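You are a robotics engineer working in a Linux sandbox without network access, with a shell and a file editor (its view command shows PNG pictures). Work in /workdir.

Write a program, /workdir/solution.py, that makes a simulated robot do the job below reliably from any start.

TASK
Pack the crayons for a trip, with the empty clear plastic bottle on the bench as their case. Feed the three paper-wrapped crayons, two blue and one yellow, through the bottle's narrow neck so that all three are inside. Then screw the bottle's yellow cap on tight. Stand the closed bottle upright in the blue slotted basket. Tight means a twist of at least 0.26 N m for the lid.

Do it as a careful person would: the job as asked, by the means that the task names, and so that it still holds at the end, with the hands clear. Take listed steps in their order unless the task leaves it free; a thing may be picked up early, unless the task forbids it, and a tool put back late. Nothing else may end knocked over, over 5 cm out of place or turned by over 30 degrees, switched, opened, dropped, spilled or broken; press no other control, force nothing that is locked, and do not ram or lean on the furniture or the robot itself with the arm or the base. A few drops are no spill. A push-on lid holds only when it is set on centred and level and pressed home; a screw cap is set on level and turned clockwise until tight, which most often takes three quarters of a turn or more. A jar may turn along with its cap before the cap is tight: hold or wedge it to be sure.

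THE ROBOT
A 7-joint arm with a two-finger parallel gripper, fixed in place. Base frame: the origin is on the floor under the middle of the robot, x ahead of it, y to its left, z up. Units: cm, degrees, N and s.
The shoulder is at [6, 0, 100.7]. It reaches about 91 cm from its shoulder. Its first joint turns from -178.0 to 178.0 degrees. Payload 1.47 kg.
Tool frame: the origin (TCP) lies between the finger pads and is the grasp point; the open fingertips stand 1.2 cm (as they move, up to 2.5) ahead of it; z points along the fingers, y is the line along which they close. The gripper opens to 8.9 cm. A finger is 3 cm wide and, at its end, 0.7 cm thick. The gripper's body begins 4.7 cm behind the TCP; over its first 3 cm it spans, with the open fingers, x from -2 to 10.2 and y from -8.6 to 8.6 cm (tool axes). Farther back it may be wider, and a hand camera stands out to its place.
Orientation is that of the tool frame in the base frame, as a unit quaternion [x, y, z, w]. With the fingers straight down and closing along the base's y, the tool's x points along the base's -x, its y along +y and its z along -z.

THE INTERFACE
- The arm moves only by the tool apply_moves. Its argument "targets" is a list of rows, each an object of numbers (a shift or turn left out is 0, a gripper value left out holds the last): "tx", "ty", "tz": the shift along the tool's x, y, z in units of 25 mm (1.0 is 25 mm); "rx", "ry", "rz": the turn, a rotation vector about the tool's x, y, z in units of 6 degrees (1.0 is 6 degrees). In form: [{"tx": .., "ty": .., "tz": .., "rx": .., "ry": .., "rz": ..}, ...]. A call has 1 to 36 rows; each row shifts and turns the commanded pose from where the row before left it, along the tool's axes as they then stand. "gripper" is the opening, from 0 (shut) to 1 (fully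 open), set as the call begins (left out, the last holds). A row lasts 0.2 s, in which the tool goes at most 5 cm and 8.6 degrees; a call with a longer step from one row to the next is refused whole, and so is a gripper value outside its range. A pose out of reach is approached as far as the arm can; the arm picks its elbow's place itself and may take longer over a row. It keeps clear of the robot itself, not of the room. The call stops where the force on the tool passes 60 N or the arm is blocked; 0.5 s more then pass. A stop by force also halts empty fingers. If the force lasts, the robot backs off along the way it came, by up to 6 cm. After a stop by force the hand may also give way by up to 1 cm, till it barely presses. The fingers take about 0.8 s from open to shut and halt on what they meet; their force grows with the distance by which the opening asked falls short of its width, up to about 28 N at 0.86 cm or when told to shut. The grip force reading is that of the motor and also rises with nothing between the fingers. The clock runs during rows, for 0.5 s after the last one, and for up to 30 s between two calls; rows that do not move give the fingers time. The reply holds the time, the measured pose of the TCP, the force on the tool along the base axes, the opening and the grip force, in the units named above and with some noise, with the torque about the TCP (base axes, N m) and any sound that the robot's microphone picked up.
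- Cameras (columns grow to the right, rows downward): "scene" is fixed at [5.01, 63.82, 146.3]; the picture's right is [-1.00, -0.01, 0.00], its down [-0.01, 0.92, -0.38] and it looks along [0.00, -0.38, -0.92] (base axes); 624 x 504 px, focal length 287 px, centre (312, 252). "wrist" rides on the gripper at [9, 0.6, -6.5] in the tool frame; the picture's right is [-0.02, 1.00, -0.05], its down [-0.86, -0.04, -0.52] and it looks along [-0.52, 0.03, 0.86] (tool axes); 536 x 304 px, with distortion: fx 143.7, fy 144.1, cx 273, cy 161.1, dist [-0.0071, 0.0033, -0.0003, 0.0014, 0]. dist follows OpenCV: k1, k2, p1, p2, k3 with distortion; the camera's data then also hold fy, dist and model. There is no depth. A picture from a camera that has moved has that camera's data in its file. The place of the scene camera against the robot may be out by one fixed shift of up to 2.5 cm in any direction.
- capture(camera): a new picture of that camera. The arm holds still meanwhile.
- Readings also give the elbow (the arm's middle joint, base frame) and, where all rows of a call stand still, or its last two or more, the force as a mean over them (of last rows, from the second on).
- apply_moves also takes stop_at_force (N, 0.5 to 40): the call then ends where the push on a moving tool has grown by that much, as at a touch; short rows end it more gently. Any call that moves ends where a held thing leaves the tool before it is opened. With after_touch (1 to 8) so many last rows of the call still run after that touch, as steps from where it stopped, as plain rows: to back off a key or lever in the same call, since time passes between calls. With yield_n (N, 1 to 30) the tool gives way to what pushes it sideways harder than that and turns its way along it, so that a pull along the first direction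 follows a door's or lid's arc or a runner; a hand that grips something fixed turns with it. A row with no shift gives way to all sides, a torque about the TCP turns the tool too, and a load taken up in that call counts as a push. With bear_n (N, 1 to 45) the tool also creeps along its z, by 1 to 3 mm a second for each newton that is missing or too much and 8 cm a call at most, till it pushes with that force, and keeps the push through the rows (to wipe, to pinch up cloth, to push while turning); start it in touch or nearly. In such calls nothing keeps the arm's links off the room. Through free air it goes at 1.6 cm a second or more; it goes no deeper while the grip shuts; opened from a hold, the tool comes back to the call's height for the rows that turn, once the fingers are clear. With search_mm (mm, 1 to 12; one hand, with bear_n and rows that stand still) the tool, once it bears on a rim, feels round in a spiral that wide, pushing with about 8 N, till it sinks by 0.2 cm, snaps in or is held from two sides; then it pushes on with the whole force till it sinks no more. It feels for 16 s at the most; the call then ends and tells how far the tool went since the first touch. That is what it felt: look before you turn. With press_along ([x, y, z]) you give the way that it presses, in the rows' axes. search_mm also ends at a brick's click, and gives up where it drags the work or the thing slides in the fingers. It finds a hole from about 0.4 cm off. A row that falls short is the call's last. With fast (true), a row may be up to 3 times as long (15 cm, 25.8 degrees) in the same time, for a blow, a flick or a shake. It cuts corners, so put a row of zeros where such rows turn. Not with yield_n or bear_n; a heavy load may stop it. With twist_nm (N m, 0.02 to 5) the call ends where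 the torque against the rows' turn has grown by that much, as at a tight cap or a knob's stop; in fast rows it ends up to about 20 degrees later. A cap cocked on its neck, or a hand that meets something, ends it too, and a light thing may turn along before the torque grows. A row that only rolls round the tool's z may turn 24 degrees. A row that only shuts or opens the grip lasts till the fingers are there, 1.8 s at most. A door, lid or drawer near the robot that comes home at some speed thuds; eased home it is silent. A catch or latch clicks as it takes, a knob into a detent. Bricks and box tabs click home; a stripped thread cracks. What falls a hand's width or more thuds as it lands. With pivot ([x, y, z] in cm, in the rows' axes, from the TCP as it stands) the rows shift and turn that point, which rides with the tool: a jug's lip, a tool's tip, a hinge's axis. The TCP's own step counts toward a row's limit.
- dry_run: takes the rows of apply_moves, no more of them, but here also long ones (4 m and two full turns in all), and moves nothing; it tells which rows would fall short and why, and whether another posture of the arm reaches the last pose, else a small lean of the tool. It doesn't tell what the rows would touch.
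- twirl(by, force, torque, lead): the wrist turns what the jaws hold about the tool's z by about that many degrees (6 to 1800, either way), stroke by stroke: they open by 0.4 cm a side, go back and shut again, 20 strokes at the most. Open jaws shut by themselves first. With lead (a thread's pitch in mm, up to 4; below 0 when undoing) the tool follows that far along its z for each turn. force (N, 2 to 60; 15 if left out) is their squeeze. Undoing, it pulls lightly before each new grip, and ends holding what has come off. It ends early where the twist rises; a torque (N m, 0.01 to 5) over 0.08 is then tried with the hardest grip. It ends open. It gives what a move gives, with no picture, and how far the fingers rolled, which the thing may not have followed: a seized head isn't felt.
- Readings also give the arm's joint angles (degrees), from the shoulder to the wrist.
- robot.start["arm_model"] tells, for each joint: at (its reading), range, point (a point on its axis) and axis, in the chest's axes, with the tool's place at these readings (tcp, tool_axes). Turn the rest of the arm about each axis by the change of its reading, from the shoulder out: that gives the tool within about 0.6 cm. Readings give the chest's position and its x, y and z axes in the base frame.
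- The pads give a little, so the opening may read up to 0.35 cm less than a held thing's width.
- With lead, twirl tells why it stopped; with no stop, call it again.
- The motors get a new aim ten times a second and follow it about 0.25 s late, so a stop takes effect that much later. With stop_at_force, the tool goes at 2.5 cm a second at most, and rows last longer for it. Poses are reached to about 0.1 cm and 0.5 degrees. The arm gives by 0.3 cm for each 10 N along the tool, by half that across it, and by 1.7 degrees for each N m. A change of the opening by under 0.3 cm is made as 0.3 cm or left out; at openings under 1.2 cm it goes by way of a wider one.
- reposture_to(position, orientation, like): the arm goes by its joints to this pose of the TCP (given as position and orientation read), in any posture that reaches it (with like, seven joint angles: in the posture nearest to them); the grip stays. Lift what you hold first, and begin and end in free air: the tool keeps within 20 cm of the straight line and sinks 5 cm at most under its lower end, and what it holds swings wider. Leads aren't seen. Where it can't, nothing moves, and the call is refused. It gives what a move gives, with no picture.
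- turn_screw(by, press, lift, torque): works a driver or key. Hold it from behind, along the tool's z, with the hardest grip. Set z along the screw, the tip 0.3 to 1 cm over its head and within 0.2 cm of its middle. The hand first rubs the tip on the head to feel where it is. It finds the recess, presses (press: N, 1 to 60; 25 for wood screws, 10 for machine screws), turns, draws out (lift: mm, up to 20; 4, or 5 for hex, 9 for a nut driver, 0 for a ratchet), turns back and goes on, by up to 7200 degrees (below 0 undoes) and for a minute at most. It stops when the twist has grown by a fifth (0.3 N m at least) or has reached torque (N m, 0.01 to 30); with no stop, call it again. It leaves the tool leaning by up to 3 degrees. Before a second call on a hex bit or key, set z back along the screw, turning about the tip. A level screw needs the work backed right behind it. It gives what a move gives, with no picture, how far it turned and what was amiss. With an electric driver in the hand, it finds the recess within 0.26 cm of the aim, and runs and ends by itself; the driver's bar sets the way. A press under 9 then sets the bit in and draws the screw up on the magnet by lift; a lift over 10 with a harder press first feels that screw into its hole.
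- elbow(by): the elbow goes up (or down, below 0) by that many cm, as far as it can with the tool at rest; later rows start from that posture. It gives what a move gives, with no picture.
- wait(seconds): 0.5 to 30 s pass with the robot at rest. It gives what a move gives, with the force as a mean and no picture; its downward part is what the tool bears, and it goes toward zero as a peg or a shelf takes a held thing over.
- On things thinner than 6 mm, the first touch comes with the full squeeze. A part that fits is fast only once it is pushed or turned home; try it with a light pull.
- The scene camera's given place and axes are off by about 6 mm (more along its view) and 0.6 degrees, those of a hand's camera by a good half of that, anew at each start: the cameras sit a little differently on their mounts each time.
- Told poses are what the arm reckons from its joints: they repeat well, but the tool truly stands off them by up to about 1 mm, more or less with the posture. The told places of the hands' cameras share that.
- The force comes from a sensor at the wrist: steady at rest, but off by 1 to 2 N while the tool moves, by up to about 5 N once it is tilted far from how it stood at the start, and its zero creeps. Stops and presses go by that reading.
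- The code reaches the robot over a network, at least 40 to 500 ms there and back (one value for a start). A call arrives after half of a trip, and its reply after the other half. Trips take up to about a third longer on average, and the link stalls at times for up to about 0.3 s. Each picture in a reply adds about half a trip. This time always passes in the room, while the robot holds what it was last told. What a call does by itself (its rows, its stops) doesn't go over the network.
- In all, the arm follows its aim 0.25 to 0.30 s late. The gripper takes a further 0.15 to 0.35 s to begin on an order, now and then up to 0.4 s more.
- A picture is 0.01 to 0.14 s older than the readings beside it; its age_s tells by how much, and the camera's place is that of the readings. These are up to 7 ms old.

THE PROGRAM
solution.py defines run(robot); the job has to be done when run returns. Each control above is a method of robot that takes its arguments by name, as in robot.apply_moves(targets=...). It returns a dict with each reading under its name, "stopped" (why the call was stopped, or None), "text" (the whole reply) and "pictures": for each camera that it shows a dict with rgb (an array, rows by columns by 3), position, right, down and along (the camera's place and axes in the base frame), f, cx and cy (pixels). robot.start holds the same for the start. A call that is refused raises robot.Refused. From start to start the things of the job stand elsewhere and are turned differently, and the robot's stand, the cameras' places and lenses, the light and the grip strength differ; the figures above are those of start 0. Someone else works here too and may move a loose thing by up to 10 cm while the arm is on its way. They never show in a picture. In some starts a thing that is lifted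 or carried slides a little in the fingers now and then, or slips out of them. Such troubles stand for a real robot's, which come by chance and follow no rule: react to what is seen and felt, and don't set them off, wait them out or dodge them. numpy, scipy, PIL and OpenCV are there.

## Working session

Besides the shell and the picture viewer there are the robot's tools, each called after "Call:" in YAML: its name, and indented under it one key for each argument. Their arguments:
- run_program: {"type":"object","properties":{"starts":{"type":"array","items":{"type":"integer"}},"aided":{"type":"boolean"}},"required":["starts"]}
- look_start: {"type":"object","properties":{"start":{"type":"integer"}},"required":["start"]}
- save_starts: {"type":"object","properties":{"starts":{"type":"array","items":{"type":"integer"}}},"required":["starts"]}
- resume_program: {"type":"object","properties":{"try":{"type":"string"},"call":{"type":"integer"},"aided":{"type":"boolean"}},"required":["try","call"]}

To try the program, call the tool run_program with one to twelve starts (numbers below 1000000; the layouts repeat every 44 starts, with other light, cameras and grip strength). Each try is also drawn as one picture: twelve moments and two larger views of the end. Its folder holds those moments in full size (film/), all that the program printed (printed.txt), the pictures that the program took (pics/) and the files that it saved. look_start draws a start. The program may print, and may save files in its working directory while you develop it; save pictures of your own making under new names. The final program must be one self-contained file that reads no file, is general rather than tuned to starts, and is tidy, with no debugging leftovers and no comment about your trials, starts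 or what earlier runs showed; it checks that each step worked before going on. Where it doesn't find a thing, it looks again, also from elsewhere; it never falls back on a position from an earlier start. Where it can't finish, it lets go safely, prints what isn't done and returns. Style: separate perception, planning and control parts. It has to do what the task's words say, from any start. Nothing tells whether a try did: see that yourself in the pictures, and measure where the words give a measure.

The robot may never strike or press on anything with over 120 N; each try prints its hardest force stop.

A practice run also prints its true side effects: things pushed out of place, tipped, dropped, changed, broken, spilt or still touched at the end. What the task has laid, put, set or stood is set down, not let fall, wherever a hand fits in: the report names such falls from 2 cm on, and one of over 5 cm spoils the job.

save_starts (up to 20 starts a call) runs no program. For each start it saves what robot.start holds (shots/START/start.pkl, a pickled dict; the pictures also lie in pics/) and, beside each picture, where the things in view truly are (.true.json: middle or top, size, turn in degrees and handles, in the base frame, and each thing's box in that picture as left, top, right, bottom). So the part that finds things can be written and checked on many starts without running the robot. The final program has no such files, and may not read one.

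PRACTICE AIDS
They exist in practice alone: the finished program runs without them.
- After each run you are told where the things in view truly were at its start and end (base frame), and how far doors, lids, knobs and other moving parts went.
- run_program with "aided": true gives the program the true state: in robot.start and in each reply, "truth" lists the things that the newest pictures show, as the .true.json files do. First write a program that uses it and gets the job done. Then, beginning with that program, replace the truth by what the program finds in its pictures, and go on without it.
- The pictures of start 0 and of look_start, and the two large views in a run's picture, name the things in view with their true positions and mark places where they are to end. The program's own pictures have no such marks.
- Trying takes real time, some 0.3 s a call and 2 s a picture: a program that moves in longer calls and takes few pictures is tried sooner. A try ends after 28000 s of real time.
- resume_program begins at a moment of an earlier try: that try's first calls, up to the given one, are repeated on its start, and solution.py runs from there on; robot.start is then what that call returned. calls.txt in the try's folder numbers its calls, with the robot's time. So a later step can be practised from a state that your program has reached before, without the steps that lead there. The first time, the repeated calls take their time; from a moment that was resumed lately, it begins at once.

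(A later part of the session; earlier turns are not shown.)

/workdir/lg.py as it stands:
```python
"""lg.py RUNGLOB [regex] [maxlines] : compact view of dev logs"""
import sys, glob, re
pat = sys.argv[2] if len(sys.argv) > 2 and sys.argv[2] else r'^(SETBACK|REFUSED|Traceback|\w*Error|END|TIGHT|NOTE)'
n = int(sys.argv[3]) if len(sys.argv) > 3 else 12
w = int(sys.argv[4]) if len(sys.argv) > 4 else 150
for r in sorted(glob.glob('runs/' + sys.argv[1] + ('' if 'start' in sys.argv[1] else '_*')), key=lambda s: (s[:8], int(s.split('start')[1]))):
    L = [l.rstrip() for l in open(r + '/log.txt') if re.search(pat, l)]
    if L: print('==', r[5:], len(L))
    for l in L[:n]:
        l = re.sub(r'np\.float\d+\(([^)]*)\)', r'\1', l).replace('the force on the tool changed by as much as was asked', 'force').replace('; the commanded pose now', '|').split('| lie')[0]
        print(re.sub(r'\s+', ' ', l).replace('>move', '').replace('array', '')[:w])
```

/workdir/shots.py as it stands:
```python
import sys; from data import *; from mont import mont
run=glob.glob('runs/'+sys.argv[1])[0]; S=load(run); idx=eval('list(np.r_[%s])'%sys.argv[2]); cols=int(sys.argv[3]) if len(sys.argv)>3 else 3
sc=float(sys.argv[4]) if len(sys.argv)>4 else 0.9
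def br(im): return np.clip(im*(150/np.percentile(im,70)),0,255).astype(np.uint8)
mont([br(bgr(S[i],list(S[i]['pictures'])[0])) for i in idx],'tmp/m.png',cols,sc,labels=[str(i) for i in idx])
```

```bash
cd /workdir && cat src/b1_view.py src/b2_find.py
```

```text
# ======================================================================================
# Perception
# ======================================================================================

class View:
    """One picture of the hand's camera, with the hand's pose and opening and what it holds."""

    def __init__(self, picture, pose, opening, mount, held=()):
        self.rgb = np.asarray(picture["rgb"], np.float32)
        self.pose, self.opening, self.mount, self.held = pose, opening, mount, held
        self.focal = np.array([picture["f"], picture.get("fy", picture["f"])])
        self.centre = np.array([picture["cx"], picture["cy"]]) - 0.5
        self.lens = np.array(picture.get("dist", np.zeros(5)), float)
        axes = np.array([picture["right"], picture["down"], picture["along"]]).T
        self.told = Pose(np.array(picture["position"]), Rotation.from_matrix(axes).as_matrix())

    @property
    def camera(self):
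        """The told pose of the camera, set right by what is known of its mount's error."""
        return Pose(self.told.position + self.pose.axes @ self.mount[:3],
                    self.told.axes @ Rotation.from_rotvec(self.mount[3:], degrees=True).as_matrix())

    def project(self, points):
        local = self.camera.to_tool(points)
        x, y = np.moveaxis(local[..., :2] / np.maximum(local[..., 2:], 0.01), -1, 0)
        k1, k2, p1, p2, k3 = self.lens
        r2 = np.minimum(x * x + y * y, np.sum((self.centre / self.focal) ** 2))
        gain = 1 + r2 * (k1 + r2 * (k2 + r2 * k3)) + np.clip(2 * (p1 * y + p2 * x), -0.05, 0.05)
        pixels = np.stack([x * gain + p2 * r2, y * gain + p1 * r2], -1) * self.focal + self.centre
        return np.where(local[..., 2:] > 0.01, np.clip(pixels, -5000, 5000), -5000)

    def rays(self, pixels):
        bent = (np.asarray(pixels, float) - self.centre) / self.focal
        straight = cv2.undistortPoints(bent.reshape(-1, 1, 2), np.eye(3), self.lens)[:, 0]
        rays = np.column_stack([straight, np.ones(len(straight))]) @ self.camera.axes.T
        return (rays / np.linalg.norm(rays, axis=1, keepdims=True)).reshape(*bent.shape[:-1], 3)

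    def on_level(self, pixels, z):
        rays, eye = self.rays(pixels), self.camera.position
        return eye + rays * (z - eye[2]) / np.minimum(rays[..., 2:], -0.01)

    def sample(self, image, points):
        """The image's values where the points appear; NaN where the picture doesn't show them."""
        pixels = self.project(points).astype(np.float32)
        order = pixels.reshape(-1, 2)
        grid = np.resize(order, (len(order) // 1024 + 1, 1024, 2))
        values = cv2.remap(image, grid, None, cv2.INTER_LINEAR, borderValue=(np.nan,) * 3)
        return values.reshape(-1, *image.shape[2:])[:len(order)].reshape(
            pixels.shape[:-1] + image.shape[2:])

    @cached_property
    def hand(self):
        mask = np.zeros(self.rgb.shape[:2], np.uint8)
        boxes = [list(product(*box)) for box in gripper_boxes(self.opening) + [-0.2, 0.2]]
        for corners in (*boxes, *self.held):
            pixels = self.project(self.pose.to_base(corners)).astype(np.int32)
            cv2.fillConvexPoly(mask, cv2.convexHull(pixels), 1)
        return mask > 0

    @cached_property
    def colour(self):
        """Lightness, yellowness and greenness on a log scale; all are 0 for the bare bench."""
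        red, green, blue = np.moveaxis(np.log(self.rgb + 12), -1, 0)
        colour = np.dstack([(red + green + blue) / 3, (red + green) / 2 - blue, green - red])
        colour[self.hand] = np.nan
        samples = colour[::4, ::4][~self.hand[::4, ::4]]
        usual = np.median(samples[np.abs(samples[:, 1:]).max(1) < 0.3], 0)
        for spread in (0.15, 0.08):
            usual = np.median(samples[np.abs(samples - usual)[:, 1:].max(1) < spread], 0)
        return colour - usual

    @cached_property
    def tints(self):
        """Lightness and yellowness (blue below 0), with green things faded to shaded bench."""
        light, yellowness, greenness = np.moveaxis(self.colour, -1, 0)
        green = np.maximum(np.minimum(greenness - 0.04, yellowness), 0)
        return np.dstack([light - (light + 0.15) * ramp(green, 0.1, 0.4),
                          yellowness - np.minimum(3 * green, np.maximum(yellowness, 0))])

    def softened(self, z):
        """This view, with its tints no sharper at that height than they would be from afar."""
        view, blur = copy(self), 0.15 * self.focal[0] / abs(self.camera.position[2] - z)
        shown = cv2.GaussianBlur(np.float32(~self.hand), (0, 0), blur)[..., None]
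        view.tints = (cv2.GaussianBlur(np.nan_to_num(self.tints), (0, 0), blur)
                      / np.where(self.hand[..., None], np.float32("nan"), shown))
        return view


def calibrate_mount(views):
    """How far the camera sits off its told place, from the outline of the open fingers."""
    view = copy(views[0])
    grey = np.percentile([each.rgb.mean(2) for each in views], 75, axis=0).astype(np.float32)
    dark, light = np.percentile(grey[view.hand], 15), np.median(grey[~view.hand])
    behind = np.maximum(ndimage.maximum_filter(cv2.blur(grey, (3, 3)), 11), (dark + 2 * light) / 3)
    inside = cv2.resize((grey - dark) / (behind - dark), None, fx=4, fy=4,
                        interpolation=cv2.INTER_CUBIC) < 0.5
    distance = ndimage.distance_transform_edt(~inside) - ndimage.distance_transform_edt(inside)
    distance = cv2.resize(distance / 4, grey.shape[::-1], interpolation=cv2.INTER_AREA)
    outline = np.vstack([np.linspace(*edge, 6) for edge in FINGER_EDGES]) + [0, view.opening / 2, 0]
    outline = view.pose.to_base(np.vstack([outline, outline * [1, -1, 1]]))

    def misfit(mount):
        view.mount = mount
        pixels = view.project(outline).T[::-1]
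        return np.r_[ndimage.map_coordinates(distance, pixels, order=1, mode="nearest") / 0.5,
                     mount / 0.35]

    fits = [optimize.least_squares(misfit, [x, y, 0, 0, 0, 0], loss="soft_l1")
            for x, y in product((-0.4, 0.4), repeat=2)]
    return min(fits, key=lambda fit: fit.cost).x


@dataclass
class Sighting:
    """Where a thing seems to be, how well it matched (0 to 1) and where it was seen from."""
    place: np.ndarray
    score: float
    eye: np.ndarray
    yaw: float = 0.0
    colour: str = "yellow"


def ramp(value, low, high):
    return np.clip((value - low) / (high - low), 0, 1)


def level_grid(view, z, near=None, reach=SEARCH_REACH, step=0.25):
    """Places on a level: those around near, or else all that the view resolves well."""
    if near is None:
        near, reach = view.camera.position, 1.1 * abs(view.camera.position[2] - z)
    return at_height(near, z) + square(reach, step)


def peaks(score, least, apart):
    score = np.nan_to_num(score)
    return (score > least) & (score == ndimage.maximum_filter(score, apart))


def spread_out(places, yaws, along, across):
    """The points at these offsets from each place, for things that point toward the yaws."""
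    return (places[..., None, :] + np.ravel(along)[:, None] * heading(yaws)[..., None, :]
            + np.ravel(across)[:, None] * heading(yaws + 90)[..., None, :])


class Relief:
    """The tints on a level as seen from straight above, with only the narrow things left."""

    def __init__(self, view, grid):
        self.corner, self.step = grid[0, 0], grid[1, 0, 0] - grid[0, 0, 0]
        self.view = view.softened(self.corner[2])
        tints = view.sample(self.view.tints, grid)
        levels = np.clip(np.nan_to_num(tints) * 100 + 128.5, 0, 255).astype(np.uint8)
        ground = np.dstack([cv2.medianBlur(levels[..., index].copy(), 15) for index in (0, 1)])
        self.tints = np.nan_to_num(tints - (np.float32(ground) - 128) / 100)

    def sample(self, points):
        cells = np.float32((points - self.corner)[..., 1::-1] / self.step)
        return cv2.remap(self.tints, cells, None, cv2.INTER_LINEAR)


class CrayonPattern:
    """How a lying crayon looks from above: two wax ends and, between them, paper in its shadow."""
    # Butt, two halves of the paper and tip: from, to, which tint tells, its grain, and a weight.
    PARTS = ((-6.0, -2.9, 1, 0.014, 0.3), (-3.7, -0.5, 0, 0.02, 0.2), (-0.9, 2.1, 0, 0.02, 0.2),
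             (1.5, 6.0, 1, 0.014, 0.3))

    def __init__(self, step):
        along, across = np.meshgrid(np.arange(-56, 57) / 10, np.arange(-12, 13) / 10)
        half_width = np.interp(along, [-4.7, -4.5, 3.4, 4.5, 4.7], [-0.1, 0.4, 0.4, 0.15, -0.1])
        body = ramp(half_width - np.abs(across), -0.1, 0.1)
        wax = body * ramp(np.abs(along + 0.7), 3.4, 3.6)
        paper = (body - wax) * np.where(np.abs(along + 0.7) < 0.9, 0.6, 1.0)
        shade = cv2.GaussianBlur(body, (0, 0), 4.0)
        lightings = [tone * paper - ndimage.shift(shade, (aside, 0))
                     for tone, aside in product((0.2, 0.6, 1.0, 2.0), (-2, 0, 2))]
        every = np.s_[::round(10 * step), ::round(10 * step)]
        self.step, self.along, self.across = step, along[every].ravel(), across[every].ravel()
        self.looks = [np.array([cv2.GaussianBlur(look, (0, 0), 2.0)[every].ravel() for look in looks])
                      for looks in (lightings, [wax])]

    @staticmethod
    def _normal(patches, grain=0.0):
        patches = patches - patches.mean(1, keepdims=True)
        return patches / np.hypot(np.linalg.norm(patches, axis=1, keepdims=True), grain)

    def match(self, relief, places, yaws, sign):
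        """How well crayons of one colour (yellow 1, blue -1) that lie like this would match."""
        patches = relief.sample(spread_out(places, yaws, self.along, self.across)) * [1, sign]
        scores = 1.0
        for low, high, tint, grain, weight in self.PARTS:
            zone = (self.along > low) & (self.along < high)
            likeness = (self._normal(patches[:, zone, tint], grain / self.step)
                        @ self._normal(self.looks[tint][:, zone]).T)
            scores = scores * np.maximum(likeness.max(1), 0) ** weight
        return scores

    def refine(self, relief, place, yaw, sign):
        view, trials = relief.view, np.array([*product((0, -1, 1), repeat=3), (0, 0, 0)])
        for step in (0.3, 0.3, 0.15, 0.1, 0.05, 0.03):
            places = place + step * (trials[:, :1] * heading(yaw)
                                     + trials[:, 1:2] * heading(yaw + 90) / 2)
            yaws = np.append(yaw + 10 * step * trials[:-1, 2], yaw + 180) % 360
            scores = self.match(relief, places, yaws, sign)
            place, yaw = places[scores.argmax()], yaws[scores.argmax()]
        paper = view.sample(view.tints, place + np.outer(np.linspace(-3, 1.6, 8), heading(yaw)))
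        pale = ramp(np.abs(np.nan_to_num(paper[:, 1])).mean(), 0.5, 0.22)
        return Sighting(place, scores.max() * pale, view.camera.position, yaw,
                        "yellow" if sign > 0 else "blue")


@dataclass
class Vessel:
    """An upright round thing: the middle of its foot, and its radii at some heights above it."""
    foot: np.ndarray
    heights: tuple
    radii: tuple

    def outline(self, view):
        rims = self.foot + np.vstack([circle(r) + h * UP for h, r in zip(self.heights, self.radii)])
        ahead = view.camera.to_tool(rims)[:, 2] > 0.01
        return cv2.convexHull(view.project(rims[ahead] if ahead.any() else rims).astype(np.float32))

    def mask(self, view):
        corners = np.round(self.outline(view) * 16).astype(np.int32)
        return cv2.fillConvexPoly(np.zeros(view.hand.shape, np.float32), corners, 1.0, shift=4)

    def distance(self, points):
        rise = points[..., 2] - self.foot[2]
        beside = flat_distance(points, self.foot) - np.interp(rise, self.heights, self.radii)
        above = rise - self.heights[-1]
        return np.where((beside > 0) & (above > 0), np.hypot(beside, above), np.maximum(beside, above))


def find_crayons(view, bench, near=None, screens=()):
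    """The crayons that lie on the bench and aren't behind one of the screens."""
    grid = level_grid(view, bench + CRAYON_RADIUS, near)
    relief, rough, fine, found = Relief(view, grid), CrayonPattern(0.4), CrayonPattern(0.2), []
    hidden = sum(view.sample(screen.mask(view), grid) for screen in screens) > 0.5
    turns = np.arange(0.0, 360.0, 4.0)
    for sign in (1, -1):
        tint = cv2.GaussianBlur(np.nan_to_num(sign * relief.tints[..., 1]), (0, 0), 1.2)
        guesses = []
        for tip in grid[peaks(np.where(hidden, 0, tint), 0.035, 7)]:
            places = tip - 3.4 * heading(turns)
            scores = rough.match(relief, places, turns, sign)
            guesses.append((scores.max(), turns[scores.argmax()], places[scores.argmax()]))
        found += [fine.refine(relief, place, yaw, sign)
                  for score, yaw, place in sorted(guesses, key=lambda guess: -guess[0])[:8] if score > 0.3]
    found = best_first(found, 0.55)
    return [seen for index, seen in enumerate(found)
            if all(crayon_distance(better, seen.place + 3.4 * heading(seen.yaw)) > 0.15
                   for better in found[:index])]


def crayon_distance(crayon, points):
    offsets, way = points - crayon.place, heading(crayon.yaw)
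    along = np.clip(offsets @ way, -CRAYON_LENGTH / 2, CRAYON_LENGTH / 2)
    return np.linalg.norm(offsets - along[..., None] * way, axis=-1) - CRAYON_RADIUS


def ring_match(view, places):
    """How well the yellow ring on the bottle's neck matches at these places."""
    offsets = square(2.4, 0.15).reshape(-1, 3)
    offsets = offsets[flat_distance(offsets, 0 * UP) < 2.4]
    pattern = np.exp(-((flat_distance(offsets, 0 * UP) - RING_RADIUS) / 0.3) ** 2)
    pattern = (pattern - pattern.mean()) / np.linalg.norm(pattern - pattern.mean())
    nearer = 0.19 * heading(bearing(view.camera.position - places.mean(0)))
    tint = view.sample(view.tints[..., 1], places[:, None] + nearer + offsets)
    tint = np.clip(np.nan_to_num(tint), -0.03, 0.5)
    tint -= tint.mean(1, keepdims=True)
    return tint @ pattern / np.hypot(np.linalg.norm(tint, axis=1), 0.7)


def find_rings(view, height, near=None):
    """The places at this height where the ring on the bottle's neck shows."""
    grid = level_grid(view, height, near, step=0.2)
    tint = np.clip(np.nan_to_num(view.sample(view.tints[..., 1], grid)), 0, 0.3)
    radii = flat_distance(square(2.4, 0.2), 0 * UP)
    pattern = np.exp(-((radii - RING_RADIUS) / 0.3) ** 2)
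    response = cv2.filter2D(tint, -1, (pattern - pattern.mean()) / pattern.sum())
    found = []
    for place in grid[peaks(response, 0.03, 11)]:
        for step in (0.15, 0.05, 0.02):
            trials = place + square(2 * step, step).reshape(-1, 3)
            scores = ring_match(view, trials)
            place = trials[scores.argmax()]
        found.append(Sighting(place, scores.max(), view.camera.position))
    return best_first(found, 0.5, near)


def ring_shows(view, ring):
    """Whether the near side of the ring shows at this place; it may be seen edge on."""
    arc = 1.55 * heading(bearing(view.camera.position - ring) + np.linspace(-55, 55, 12))
    places = ring + np.array(list(product((-0.3, 0.0, 0.3), (-0.3, 0.0, 0.3), (-0.15, 0.0, 0.15, 0.3))))
    tint = np.nan_to_num(view.sample(view.tints[..., 1], places[:, None] + arc))
    return tint.min(1).max() > 0.15


@dataclass
class Patch:
    """A patch of the cap's yellow in a view, as an enlarged mask of a window of the picture."""
    view: View
    corner: np.ndarray
    mask: np.ndarray
    hue: float
    ZOOM = 4

    def middle(self, mask):
        return (np.argwhere(mask).mean(0)[::-1] + 0.5) / self.ZOOM - 0.5 + self.corner

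    def match(self, shape, z):
        """Where a convex shape would be whose middle is at this height, and how well it fits."""
        place = seen = self.view.on_level(self.middle(self.mask), z)
        for _ in range(2):
            pixels = (self.view.project(place + shape) - self.corner + 0.5) * self.ZOOM
            drawn = cv2.fillConvexPoly(np.zeros(self.mask.shape, np.uint8),
                                       cv2.convexHull(pixels.astype(np.int32)), 1) > 0
            if drawn.any():
                place = place + seen - self.view.on_level(self.middle(drawn), z)
        overlap = (drawn & self.mask).sum() / (drawn | self.mask).sum()
        return Sighting(place, overlap * ramp(self.hue, -0.75, -0.4), self.view.camera.position)


def yellow_patches(view):
    yellowness = np.maximum(np.nan_to_num(view.tints[..., 1]), 0)
    saturation = 1 - np.exp(-yellowness)
    labels, _ = ndimage.label(yellowness > np.clip(0.6 * ndimage.maximum_filter(yellowness, 9), 0.35, 0.55))
    for label, (rows, columns) in enumerate(ndimage.find_objects(labels), 1):
        top, left = max(rows.start - 5, 0), max(columns.start - 5, 0)
        window = np.s_[top:rows.stop + 5, left:columns.stop + 5]
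        core = labels[window] == label
        if not 20 < core.sum() < 6000 or np.percentile(yellowness[window][core], 90) < 0.52:
            continue
        share = saturation[window] / np.median(saturation[window][core])
        share = cv2.resize(share * ndimage.binary_dilation(core, iterations=3), None, fx=Patch.ZOOM, fy=Patch.ZOOM)
        hue = np.median(view.colour[window][core][:, 2]) / np.median(yellowness[window][core])
        yield Patch(view, np.array([left, top]), share > 0.45, hue)


def drum(height):
    """The rims of an upright cylinder as wide as the cap, around its middle."""
    return np.vstack([circle(CAP_RADIUS) + side * height / 2 * UP for side in (-1, 1)])


def best_first(sightings, least, near=None):
    return sorted((seen for seen in sightings if seen.score > least
                   and (near is None or flat_distance(seen.place, near) < SEARCH_REACH)),
                  key=lambda seen: -seen.score)


def find_caps(view, bench, near=None):
    """The yellow patches that have the outline of the cap, were it standing on the bench."""
    return best_first((patch.match(drum(CAP_HEIGHT), bench + CAP_SEEMS) for patch in yellow_patches(view)), 0.7, near)


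def shows_hollow(view, cap, bench):
    """Whether the cap lies open side up: its top would be evenly lit, but its inside isn't."""
    top = at_height(cap, bench + CAP_HEIGHT) + [circle(radius) for radius in (0.3, 0.6, 0.9, 1.1)]
    light = view.sample(view.colour, top) @ [1, 1 / 3, 0]
    return np.ptp(np.percentile(light, [10, 90])) > 0.32


def find_necks(view, height, capped, near=None):
    """The places of the ring at this height; with the cap on, the two are one yellow patch."""
    if not capped:
        return find_rings(view, height, near)
    found = (patch.match(drum(HEAD_HEIGHT), height + HEAD_RISE) for patch in yellow_patches(view))
    return [replace(seen, place=at_height(seen.place, height)) for seen in best_first(found, 0.7, near)]


def find_fallen_bottle(views, bench, near):
    """The yellow head of a lying bottle and the yaw from there to its label's blue edge, or None."""
    def tint(points):
        samples = [view.sample(view.tints[..., 1], points) for view in views]
        return np.ma.median(np.ma.masked_invalid(samples), 0).filled(0)

    grid = at_height(near, bench + BOTTLE_RADIUS) + square(45.0, 0.25)
    yellow = -ndimage.gaussian_laplace(np.clip(tint(grid), 0, 0.3), 5.0) * 5.0 ** 2
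    yaws, along = np.meshgrid(np.arange(0.0, 360.0, 2.0), np.arange(-0.6, 1.6, 0.3))
    up, across, _ = BOTTLE_RADIUS * heading(np.linspace(-65, 65, 12)).T
    edges = (RING_HEIGHT - LABEL_EDGE + along)[..., None] * heading(yaws)
    edge, below = (spread_out(edges, yaws, step, across) + np.outer(up, UP) for step in (0.0, 1.2))
    found = []
    for head in grid[peaks(yellow, 0.02, 11)]:
        steps = np.minimum(tint(head + below), 0) - tint(head + edge)
        scores = ramp(steps, 0.02, 0.14).mean(-1)
        best = scores > scores.max() - 0.1
        yaw = bearing(heading(yaws[best]).sum(0))
        found.append(Sighting(head, scores.max(), views[0].camera.position, yaw))
    return next(iter(best_first(found, 0.75)), None)


def basket_at(place, bench, scale=1.0):
    return Vessel(at_height(place, bench), (0, scale * BASKET_HEIGHT),
                  (scale * BASKET_FOOT_RADIUS, scale * BASKET_RIM_RADIUS))


def find_basket(views, bench, near=None):
    """The cone whose outline best covers the blue of the views, or None."""
    blues = []
    for view in views:
        _, yellowness, greenness = np.moveaxis(np.nan_to_num(view.colour), -1, 0)
        blue = ramp(cv2.blur(np.minimum(-yellowness, greenness + 0.03), (3, 3)), 0.07, 0.17)
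        blues.append(np.where(view.hand, np.nan, ndimage.grey_closing(blue, 7) - 0.5))
    if near is None:
        grid = square(120.0, 1.5) + (bench + 0.8 * BASKET_HEIGHT) * UP
        votes = np.nansum([view.sample(blue, grid) for view, blue in zip(views, blues)], 0)
        near = grid.reshape(-1, 3)[ndimage.uniform_filter(votes, 9).argmax()]
    sums = [np.nan_to_num(blue).astype(np.float32).ravel() for blue in blues]

    def cover(guess):
        masks = [basket_at(guess, bench, guess[2] / 20).mask(view).ravel() for view in views]
        return [np.array([mask @ weights for mask, weights in zip(masks, image)]).sum()
                for image in (sums, map(np.abs, sums))]

    first = np.array([near[0], near[1], 20.0])
    best = optimize.minimize(lambda guess: -cover(guess)[0], first, method="Nelder-Mead", options={
        "initial_simplex": np.vstack([first, first + 2 * np.eye(3)]), "xatol": 0.15, "fatol": 50}).x
    gain, area = cover(best)
    if gain < 0.6 * area or area < 1000 or abs(best[2] / 20 - 1) > 0.2:
        return None
    return basket_at(best, bench, max(best[2] / 20, 1.0))


def agree(one, other):
    """Whether two sightings from different places can be of the same thing."""
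    return (flat_distance(one.place, other.place) < 2.2 and one.colour == other.colour
            and abs((one.yaw - other.yaw + 90) % 180 - 90) < 8)


def merge(sightings):
    """Joins what several views show into one sighting each, where their rays cross."""
    groups = []
    for seen in sorted(sightings, key=lambda seen: -seen.score):
        matching = [group for group in groups if agree(seen, group[0])
                    and all(np.any(seen.eye != member.eye) for member in group)]
        if matching:
            min(matching, key=lambda group: flat_distance(seen.place, group[0].place)).append(seen)
        else:
            groups.append([seen])
    merged = []
    for group in groups:
        best = group[0]
        normal, right = 0.002 * np.eye(3), 0.002 * best.place
        for seen in group:
            ray = (seen.place - seen.eye) / np.linalg.norm(seen.place - seen.eye)
            weight = (seen.score / best.score) ** 4 * (np.eye(3) - np.outer(ray, ray))
            normal, right = normal + weight, right + weight @ seen.place
        score = np.average([*(seen.score for seen in group), 0.4, 0.4][:3], weights=[3, 2, 1])
        merged.append(replace(best, place=np.linalg.solve(normal, right), score=score))
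    return sorted(merged, key=lambda seen: -seen.score)
```

```bash
cd /workdir && cat src/b3_map.py src/d_arm.py; cat build.py; cat exp/dev.py; cat data.py | head -90
```

```text
class ClutterMap:
    """Where other things stand: the space through which hardly a view shows bare bench."""
    STEP = 1.25

    def __init__(self, views, bench, shoulder, known):
        middle = np.mean([view.camera.position for view in views], 0)
        ground = at_height(middle, bench + 1.8) + square(75.0, self.STEP)
        points = ground[:, :, None] + np.arange(19)[:, None] * self.STEP * UP
        looks, bare = np.zeros((2, *points.shape[:3]))
        for view in views:
            values = view.sample(self._bare(view), points)
            looks += np.isfinite(values)
            bare += values > 0.5
        filled = (looks > 1) & (bare < 0.2 * looks) & (flat_distance(points, shoulder) > STAND_RADIUS)
        filled = ndimage.binary_propagation(filled & (points[..., 2] < bench + 3), mask=filled)
        for vessel in known:
            filled &= vessel.distance(points) > 2.0
        filled = np.pad(filled, ((0, 0), (0, 0), (0, 6)))
        self.corner = points[0, 0, 0]
        self.distances = (ndimage.distance_transform_edt(~filled)
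                          - ndimage.distance_transform_edt(filled) + filled - 0.5) * self.STEP

    @staticmethod
    def _bare(view):
        light, yellowness, greenness = np.moveaxis(cv2.GaussianBlur(view.colour, (3, 3), 1), -1, 0)
        rough = cv2.GaussianBlur(np.abs(light - cv2.GaussianBlur(light, (7, 7), 3)), (5, 5), 2)
        bare = ((np.abs(greenness + 0.6 * yellowness) < 0.1) & (np.abs(yellowness) < 0.4)
                & (light > -0.7) & (rough < 0.035))
        return np.where(np.isnan(rough), np.nan, bare).astype(np.float32)

    def distance(self, points):
        indices = np.moveaxis((points - self.corner) / self.STEP, -1, 0)
        above = np.maximum(indices[2] - self.distances.shape[2] + 1, 0) * self.STEP
        return ndimage.map_coordinates(self.distances, indices, order=1, mode="nearest") + above


def find_bare_places(views, bench):
    """Places where the bench is bare, and how far each is from its edge or from anything on it.

    Seen from all sides, the bench is smooth, and it is lighter and warmer in hue than the floor.
    """
    grid = at_height(np.mean([view.camera.position for view in views], 0), bench) + square(55.0, 1.0)
    colours = [view.sample(cv2.GaussianBlur(view.colour, (5, 5), 2), grid) for view in views]
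    colour = np.ma.median(np.ma.masked_invalid(colours), 0).filled(-1)
    slope = np.linalg.norm([weight * ndimage.gaussian_gradient_magnitude(colour[..., index], 1.0)
                            for index, weight in enumerate((1, 2, 2))], axis=0)
    room = ndimage.distance_transform_edt((slope < 0.028) & (np.abs(colour) < [0.45, 0.2, 0.15]).all(-1))
    regions, count = ndimage.label(room > 2)
    labels, warmth = np.arange(1, count + 1), colour @ [0.3, 1.0, -1.0]
    sizes, means = np.bincount(regions.ravel())[1:], np.array(ndimage.mean(warmth, regions, labels))
    least = max([0.02, *(means[np.argsort(sizes * means)[-1:]] - 0.06)])
    bare = np.isin(regions, labels[(sizes > 150) & (means > least)])
    return np.column_stack([grid[bare], room[bare]])


@dataclass
class Scene:
    """What is known of the bench and the things on it; None for a thing that isn't found."""
    bench: float
    bare: np.ndarray
    basket: Vessel
    ring: np.ndarray
    cap: np.ndarray
    crayons: list = ()
    clutter: ClutterMap = None
    fallen_bottle: Sighting = None

    @property
    def mouth(self):
        return self.ring + RING_DEPTH * UP

    @property
    def bottle(self):
        if self.ring is None:
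            return None
        top = self.mouth[2] - self.bench
        return Vessel(at_height(self.ring, self.bench), (0, top - 6.5, top - 2, top),
                      (BOTTLE_RADIUS, BOTTLE_RADIUS, CAP_RADIUS, CAP_RADIUS))

    @property
    def vessels(self):
        return [vessel for vessel in (self.basket, self.bottle) if vessel]

    @property
    def bottle_in_basket(self):
        return bool(self.bottle and self.basket
                    and flat_distance(self.ring, self.basket.foot) < BASKET_RIM_RADIUS + 1)

    @property
    def bottle_leans(self):
        """A bottle that stands free of the basket's wall has its neck near the middle."""
        return self.bottle_in_basket and flat_distance(self.ring, self.basket.foot) > 4.2

    def set_bench(self, level):
        """Takes the bench's height as it was felt; what stands on it follows."""
        self.ring[2] += level - self.bench
        self.bare[:, 2] = self.bench = level


def best_place(sightings):
    merged = merge(sightings)
    return merged[0].place if merged else None


def read_scene(views, shoulder, capped, bench=None, near=None):
    """Finds all the things in the views of a survey, and the bench's height unless it is given.

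    The bottle is sought near the given place, if there is one.
    """
    if bench is None:
        caps = merge(seen for view in views for seen in find_caps(view, BENCH_HEIGHT))
        bench = caps[0].place[2] - CAP_SEEMS if caps and caps[0].score > SURE else BENCH_HEIGHT
    ring_height = bench + RING_HEIGHT
    ring = best_place(seen for view in views for seen in find_necks(view, ring_height, capped, near))
    if ring is not None:
        ring[2] -= np.clip(ring[2] - ring_height, -HEIGHT_ERROR, HEIGHT_ERROR)
    cap = None if capped else best_place(seen for view in views for seen in find_caps(view, bench))
    scene = Scene(bench, find_bare_places(views, bench), find_basket(views, bench), ring, cap)
    scene.clutter = ClutterMap(views, bench, shoulder, scene.vessels)
    close = [view for view in views if view.camera.position[2] < bench + 48]
    scene.crayons = merge(seen for view in close
                          for seen in find_crayons(view, bench, screens=scene.vessels))[:6]
    if ring is None and near is not None:
        scene.fallen_bottle = find_fallen_bottle(close, bench, near)
    return scene


# ======================================================================================
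# Control
# ======================================================================================

ROW_UNITS = np.array([2.5, 2.5, 2.5, 6.0, 6.0, 6.0])


class Setback(Exception):
    """A step didn't work."""


class Arm:
    """The robot's calls, in terms of poses in the base frame."""

    def __init__(self, robot):
        self.robot, self.reading = robot, robot.start
        self.aim = self.pose
        self.mount, self.zero = np.zeros(6), np.zeros(2)

    @property
    def pose(self):
        return Pose(np.array(self.reading["position"]),
                    Rotation.from_quat(self.reading["orientation"]).as_matrix())

    @property
    def posture(self):
        return np.array(self.reading["joint angles"])

    @property
    def opening(self):
        return self.reading["opening"]

    @property
    def load(self):
        """The upward force on the tool and the torque against a clockwise turn."""
        return np.array([self.reading["ft_force"][2], self.reading["moment"][2]]) - self.zero

    @property
    def stopped(self):
        return self.reading["stopped"] or ""

    @property
    def dropped(self):
        return "left the tool" in self.stopped

    @property
    def twisted(self):
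        return "torque" in self.stopped

    def look(self, *held):
        picture = self.robot.capture(camera="wrist")["pictures"]["wrist"]
        return View(picture, self.pose, self.opening, self.mount, held)

    def grip(self, width):
        self.reading = self.robot.apply_moves(targets=[{"tz": 0.0}], gripper=width / FULL_OPENING)

    def release(self, width):
        """Lets go gently, and then opens to this width."""
        self.grip(self.opening + 0.4)
        self.grip(width)

    def rest(self):
        self.reading = self.robot.wait(seconds=0.5)
        return self.load

    def tare(self):
        self.zero = self.zero + np.mean([self.rest(), self.rest()], 0)

    def swing(self, pose, posture):
        """Goes by the joints, through free air."""
        try:
            self.reading = self.robot.reposture_to(
                position=pose.position.tolist(), like=posture.tolist(),
                orientation=Rotation.from_matrix(pose.axes).as_quat().tolist())
        except self.robot.Refused:
            self.rest()
            return False
        self.aim = self.pose if self.stopped else pose
        return not self.stopped

    def _run(self, steps, goal, **options):
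        """Sends steps (cm and degrees, in the tool's axes); tells whether nothing stopped them."""
        rows = [dict(zip(("tx", "ty", "tz", "rx", "ry", "rz"), (step / ROW_UNITS).tolist()))
                for step in steps]
        for first in range(0, len(rows), 36):
            self.reading = self.robot.apply_moves(targets=rows[first:first + 36], **options)
            if self.stopped or "out of reach" in self.reading["text"]:
                self.aim = self.pose
                return False
        self.aim = goal
        return True

    def move(self, goal, pace=3.0, turn_pace=6.0, **options):
        """Goes straight, at these cm and degrees a row; tells whether nothing stopped it."""
        shift = goal.position - self.aim.position
        twist = Rotation.from_matrix(self.aim.axes.T @ goal.axes).as_rotvec(degrees=True)
        count = int(max(np.linalg.norm(shift) / pace, np.linalg.norm(twist) / turn_pace) + 0.999)
        steps = [np.r_[shift @ pose.axes, twist] / count
                 for pose in poses_between(self.aim, goal, count + 1)[:-1]]
        return self._run(steps, goal, **options)

    def spin(self, degrees, pace, **options):
        """Rolls the hand round its own axis, clockwise as seen from behind."""
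        count = int(abs(degrees) / pace) + 1
        return self._run([np.array([0, 0, 0, 0, 0, degrees / count])] * count,
                         Pose(self.aim.position, self.aim.axes @ turn("z", degrees)), **options)

    def settle(self, goal):
        """Goes a short way and takes out what the arm is off by."""
        self.move(goal, pace=1.0, turn_pace=4.0)
        pose = self.pose
        self.move(Pose(self.aim.position + goal.position - pose.position,
                       goal.axes @ pose.axes.T @ self.aim.axes))

    def rise(self, height, pace=1.0):
        return self.move(self.aim.shifted(height * UP), pace)

    def touch_down(self, depth, force=2.5, pace=0.15):
        """Sinks gently by at most this much; tells whether it met something."""
        self.move(self.aim.shifted(-depth * UP), pace, stop_at_force=force)
        return bool(self.stopped)

    def press(self, place, force, lowest=0.0):
        """Bears down with this force, aiming off for the arm's sag to stay upright over the place."""
        for _ in range(16):
            pose, now = self.pose, self.load[0]
            goal = float(np.clip(force, now - 20, now + min(max(now, 6), 14)))
            upright = Pose(at_height(place, pose.position[2]), hand_axes(bearing(pose.axes[:, 0])))
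            sag = self.aim.position - pose.position
            bend = Rotation.from_matrix(self.aim.axes @ pose.axes.T).as_rotvec() * [1, 1, 0]
            growth = goal / now if now > 5 else 1.0
            depth = sag[2] * growth if now > 12 else sag[2] - 0.05 * (goal - now)
            sag, bend = at_height(sag * growth, depth), bend * growth
            aim = Pose(upright.position + sag, Rotation.from_rotvec(bend).as_matrix() @ upright.axes)
            if not self.move(aim, 0.3, 1.5) or self.pose.position[2] < lowest:
                return False
            if goal == force and abs(self.load[0] - force) < 1.2:
                return True
        return False


import sys, glob
open('solution.py','w').write((''.join(open(f).read() for f in sorted(glob.glob('src/*.py')) + sys.argv[1:])).rstrip('\n') + '\n')


# ---- development wrapper ----
import pickle, builtins, time as _time, traceback, inspect
np.set_printoptions(precision=2, suppress=True, linewidth=200)
LOG = open('log.txt', 'w')
def log(*a): builtins.print(*[np.round(x, 2) if isinstance(x, float) else x for x in a], file=LOG, flush=True)
class Spy:
    def __init__(s, robot):
        s.r = robot; s.start = robot.start; s.Refused = robot.Refused; s.last = robot.start; s.shots = []; s.n = 0; s.truth = []; s.pic = 0; s.inside = 0
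    def where(s):
        return '>'.join(f.function for f in inspect.stack(0)[2:6][::-1] if f.function not in ('run', '_run', 'attempt', 'do', '<listcomp>', '<module>', 'main'))
    def __getattr__(s, name):
        def call(**kw):
            try: r = getattr(s.r, name)(**kw)
            except s.r.Refused as e:
                log('REFUSED', s.where(), name, e); raise
            s.n += 1
            if name == 'capture':
                s.pic += 1; s.truth = r.get('truth') or []
                for B in [t for t in s.truth if t['name'] == 'water bottle']:
                    k = sum(t['name'] == 'crayon' and np.linalg.norm(np.subtract(t['centre'], B['centre']) * [1, 1, 0.25]) < 3.4 and t['tilt'] > 20 for t in s.truth)
                    if k > s.inside: s.inside = k; log('INSIDE', k)
                s.shots.append({**{k: v for k, v in s.last.items() if k != 'pictures'}, **r, 'tag': s.where(), 'n': s.n})
                if 'survey' not in s.where(): log('%3d' % s.n, '   shot', len(s.shots) - 1, s.where(), s.held())
            else:
                s.last = r
                extra = [l for l in r['text'].split('\n') if l.split(':')[0] not in ('time', 'position', 'orientation', 'ft_force', 'moment', 'opening', 'gripper_force', 'joint angles', 'elbow', 'chest position', 'chest axes') and not l.startswith(('joints allow', 'mean force'))]
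                if 'survey' not in s.where() or r['stopped']:
                    log('%3d' % s.n, r['time'], s.where(), np.array(r['position']), 'F', np.array(r['ft_force']).round(1), 'Mz', r['moment'][2], 'op', r['opening'], 'q' + str(np.array(r['joint angles']).astype(int)) if name == 'reposture_to' else '', ' | '.join(extra)[:160])
            return r
        return call
    def held(s):
        P = Pose(np.array(s.last['position']), Rotation.from_quat(s.last['orientation']).as_matrix()); out = ''
        for t in s.truth:
            if t['name'] in ('crayon', 'lid') and np.linalg.norm(P.to_tool(t['centre'])) < 6: out += ' HELD %s %s tilt %s' % (t['name'], P.to_tool(t['centre']), t['tilt'])
        L, B = [[t for t in s.truth if t['name'] == n] for n in ('lid', 'water bottle')]
        if L and B and abs(L[0]['centre'][2] - B[0]['centre'][2] - 10.7) < 1 and flat_distance(L[0]['centre'], B[0]['centre']) < 1: out += ' REL %d' % ((L[0]['yaw'] - B[0]['yaw']) % 360)
        return out
_run = run
def run(robot):
    global SPY
    SPY = Spy(robot); t0 = _time.process_time()
    try: _run(SPY)
    except Exception: log(traceback.format_exc()); raise
    finally:
        log('cpu', _time.process_time() - t0)
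        pickle.dump(SPY.shots, open('shots.pkl', 'wb'))
import pickle, glob, numpy as np, cv2
np.set_printoptions(precision=2, suppress=True, linewidth=170)
RUNS = sorted(glob.glob('runs/013_*') + glob.glob('runs/014_*'), key=lambda s: int(s.split('start')[1]))
def load(run): return pickle.load(open(run + '/shots.pkl', 'rb'))
def truths(shots):
    out = []
    for s in shots:
        for t in s.get('truth') or []:
            if 'centre' not in t: continue
            if not any(o['name'] == t['name'] and np.linalg.norm(np.subtract(o['centre'], t['centre'])) < 0.5 for o in out): out.append(t)
    return out
def bgr(s, cam='wrist'): return np.ascontiguousarray(np.asarray(s['pictures'][cam]['rgb'])[..., ::-1])
def lib(*names):
    import types, os
    m = types.ModuleType('sol'); import sys; sys.modules['sol'] = m
    files = sorted(glob.glob('src/*.py'))
    for f in files: exec(compile(open(f).read(), f, 'exec'), m.__dict__)
    return m
def views(m, shots, tags, mount=None):
    from scipy.spatial.transform import Rotation
    mount = np.zeros(6) if mount is None else mount
    return [m.View(s['pictures']['wrist'], m.Pose(np.array(s['position']), Rotation.from_quat(s['orientation']).as_matrix()), s['opening'], mount) for s in shots if s['tag'] in tags and 'wrist' in s['pictures']]
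def show_colour(c):
    L, Y, G = np.moveaxis(np.nan_to_num(c, nan=-0.0), -1, 0)
    b = L - 2 * Y / 3; r = L + Y / 3 - G / 2; g = L + Y / 3 + G / 2
    im = np.clip(np.exp(np.dstack([b, g, r])) * 160, 0, 255).astype(np.uint8)
    im[np.isnan(c[..., 0])] = (80, 0, 80)
    return im
def sets(pat='*'):
    for f in sorted(glob.glob('tmp/set_%s.pkl' % pat), key=lambda s: int(s.split('start')[1][:-4])):
        yield f.split('start')[1][:-4], pickle.load(open(f, 'rb'))
def view(m, s, mount): return m.View(s['pictures']['wrist'], m.Pose(np.array(s['position']), m.Rotation.from_quat(s['orientation']).as_matrix()), s['opening'], mount)
def replay(L, run, before, capped=False, near=None):
    """scene from the last survey before this call, and a planner"""
    S = load('runs/' + run); mount = L.calibrate_mount([view(L, s, np.zeros(6)) for s in S[:19]])
    V = [s for s in S if s['n'] < before and 'survey' in s['tag']][-19:]
    bench = float([l for l in open('runs/%s/log.txt' % run) if l.startswith('BENCH')][0].split()[1])
    st = pickle.load(open('shots/0/start.pkl', 'rb')); K = L.Kinematics(st); vs = [view(L, s, mount) for s in V]
    return L.read_scene(vs, K.shoulder, capped, bench, near), L.Planner(K), vs, S
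```

```bash
cd /workdir && cat ed.py; python3 lg.py 067_start1049 'SCENE|PLAN|SETBACK|NOTE|CRAYON|END' 24 170; echo; python3 lg.py 067_start1050 'SCENE|PLAN|SETBACK|NOTE|LOW|CAP|END' 30 170; python3 lg.py 067_start1049 'shot' 14 120
```

```text
def sub(f, *pairs):
    s = open(f).read()
    for a, b in zip(pairs[::2], pairs[1::2]):
        assert s.count(a) >= 1, (f, a)
        s = s.replace(a, b)
    open(f, 'w').write(s)
def cut(f, a, b, new):
    s = open(f).read(); i = s.index(a); j = s.index(b, i + 1) if b else len(s)
    open(f, 'w').write(s[:i] + new + s[j:])
== 067_start1049 41
SCENE 75.13 [54.35 42.36] ring [36.44 31.72 95.09] cap [37.1 40.54 75.61] [(22.3, 38.8, 294, 'y', 0.93), (10.3, 67.7, 352, 'b', 0.93), (36.9, 75.9, 133, 'b', 0.84), (24.3
PLAN a crayon CrayonGrasp(flip=0, pitch=35.0, offset=2.0, skew=0) 0.65
CRAYON [22.33 38.73 75.53] 293.7 0.95
PLAN the bottle 0.11
PLAN a crayon CrayonGrasp(flip=0, pitch=35.0, offset=2.0, skew=0) 9.27
CRAYON [10.28 67.72 75.46] 352.5 0.83
PLAN the bottle 0.18
NOTE cramped a crayon 25.88 24.0
PLAN a crayon CrayonGrasp(flip=0, pitch=35.0, offset=0.0, skew=-40) 25.88
SETBACK a crayon isn't where it was | None
SCENE 75.05 [54.3 42.38] ring [36.42 31.74 95.01] cap [37.08 40.57 75.62] [(36.8, 76.2, 133, 'b', 0.91), (58.8, 9.9, 231, 'y', 0.63), (80.0, 36.7, 56, 'y', 0.6), (30.5, 1
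NOTE cramped a crayon 26.37 26.37
PLAN a crayon CrayonGrasp(flip=0, pitch=35.0, offset=0.0, skew=-40) 26.37
SETBACK a crayon isn't where it was | None
SCENE 75.05 [54.26 42.31] ring [36.47 31.65 95.01] cap [37.11 40.5 75.75] [(36.8, 76.1, 133, 'b', 0.91), (68.6, 22.7, 52, 'y', 0.59), (70.3, 24.3, 231, 'y', 0.55), (77.0,
NOTE cramped a crayon 24.65 24.65
PLAN a crayon CrayonGrasp(flip=0, pitch=35.0, offset=0.0, skew=-40) 24.65
SETBACK a crayon isn't where it was | None
SCENE 75.05 [54.35 42.46] ring [36.48 31.71 95.01] cap [37.11 40.56 75.58] [(36.8, 75.9, 133, 'b', 0.82), (58.2, 9.6, 51, 'y', 0.6), (65.8, 19.1, 52, 'y', 0.59), (51.5, 7
PLAN a crayon CrayonGrasp(flip=0, pitch=45.0, offset=2.0, skew=0) 0.96
SETBACK a crayon isn't where it was | None
SCENE 75.05 [54.24 42.4 ] ring [36.48 31.72 95.01] cap [37.12 40.56 75.46] [(36.9, 75.9, 133, 'b', 0.91), (57.3, 8.9, 231, 'y', 0.61), (61.9, 13.7, 232, 'y', 0.61), (40.1
PLAN a crayon CrayonGrasp(flip=1, pitch=35.0, offset=2.0, skew=0) 0.49
SETBACK a crayon isn't where it was | None

== 067_start1050 146
SCENE 76.37 [52.58 31.16] ring [27.07 23.98 96.33] cap [35.57 29.36 76.85] [(31.9, 43.2, 92, 'b', 0.94), (3.4, 53.2, 156, 'y', 0.94), (13.4, 40.5, 51, 'b', 0.91), (54.8, 
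PLAN a crayon CrayonGrasp(flip=1, pitch=25.0, offset=2.0, skew=20) 6.28
PLAN the bottle 0.16
PLAN a crayon CrayonGrasp(flip=1, pitch=25.0, offset=2.0, skew=0) 4.16
PLAN the bottle 0.17
PLAN a crayon CrayonGrasp(flip=1, pitch=35.0, offset=2.0, skew=0) 4.2
PLAN the bottle 0.29
SCENE 76.52 [52.59 31.15] ring [27.11 23.93 96.48] cap [35.58 29.35 76.87] [(53.4, 0.8, 225, 'y', 0.64), (-3.4, 29.4, 176, 'b', 0.58), (47.3, 79.6, 215, 'y', 0.55), (4.6,
PLAN the bottle CapGrasp(yaw=78.59695963553253, pitch=12.0) 10.65
LOW (10.735445451329706, ([48.28, 10.2 , 99.28]))
PLAN the cap CapGrasp(yaw=90.0, pitch=50.0) 7.14
CAP [35.4 29.34 77. ]
LOW (11.77238687081124, ([17.51, 46.41, 87.63]))
PLAN the cap CapGrasp(yaw=210.0, pitch=25.0) 5.02
CAP [16.51 46.33 77. ]
LOW (2.349905371704687, ([18.64, 46.47, 80.57]))
PLAN the cap CapGrasp(yaw=210.0, pitch=25.0) 4.73
CAP [18.49 46.33 77. ]
LOW (2.3112721701145427, ([18.72, 46.51, 80.56]))
PLAN the cap CapGrasp(yaw=210.0, pitch=25.0) 4.78
CAP [18.58 46.35 77. ]
LOW (2.290248936632192, ([18.74, 46.51, 80.56]))
PLAN the cap CapGrasp(yaw=210.0, pitch=25.0) 4.77
CAP [18.58 46.38 77. ]
LOW (2.2694865558665427, ([18.69, 46.48, 80.49]))
PLAN the cap CapGrasp(yaw=210.0, pitch=25.0) 4.72
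CAP [18.49 46.3 77. ]
LOW (2.2826575358694434, ([18.73, 46.5 , 80.54]))
PLAN the cap CapGrasp(yaw=210.0, pitch=25.0) 4.79
CAP [18.61 46.38 77. ]
== 067_start1049 30
 45 shot 19 pick_crayon>look
 49 shot 20 pick_crayon>take>look HELD crayon [0.41 0.07 3.45] tilt 0
 55 shot 21 feed_crayon>sight_bottle>look HELD crayon [0.45 0.05 3.35] tilt 53
 57 shot 22 feed_crayon>look HELD crayon [0.4 0.04 3.31] tilt 90
 59 shot 23 feed_crayon>look HELD crayon [0.39 0.03 3.38] tilt 90
 67 shot 24 pick_crayon>look
 71 shot 25 pick_crayon>take>look HELD crayon [0.4 0.03 3.43] tilt 0
 78 shot 26 feed_crayon>sight_bottle>look HELD crayon [0.52 0.05 3.39] tilt 53
 80 shot 27 feed_crayon>look HELD crayon [0.48 0. 3.36] tilt 90
 82 shot 28 feed_crayon>look HELD crayon [0.36 0.01 3.4 ] tilt 90
 89 shot 29 pick_crayon>look
 90 shot 30 look
134 shot 50 pick_crayon>look
135 shot 51 look
```

```bash
cd /workdir && grep -n "shot.*pick_crayon>look" runs/067_start1049/log.txt | cut -c1-60 | head -20; python3 shots.py 067_start1049 29,50,92,113 2 2
```

```text
8: 45    shot 19 pick_crayon>look 
36: 67    shot 24 pick_crayon>look 
65: 89    shot 29 pick_crayon>look 
74:134    shot 50 pick_crayon>look 
85:181    shot 71 pick_crayon>look 
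93:226    shot 92 pick_crayon>look 
101:271    shot 113 pick_crayon>look 
109:316    shot 134 pick_crayon>look 
117:361    shot 155 pick_crayon>look 
127:408    shot 176 pick_crayon>look 
138:455    shot 197 pick_crayon>look 
148:502    shot 218 pick_crayon>look 
```

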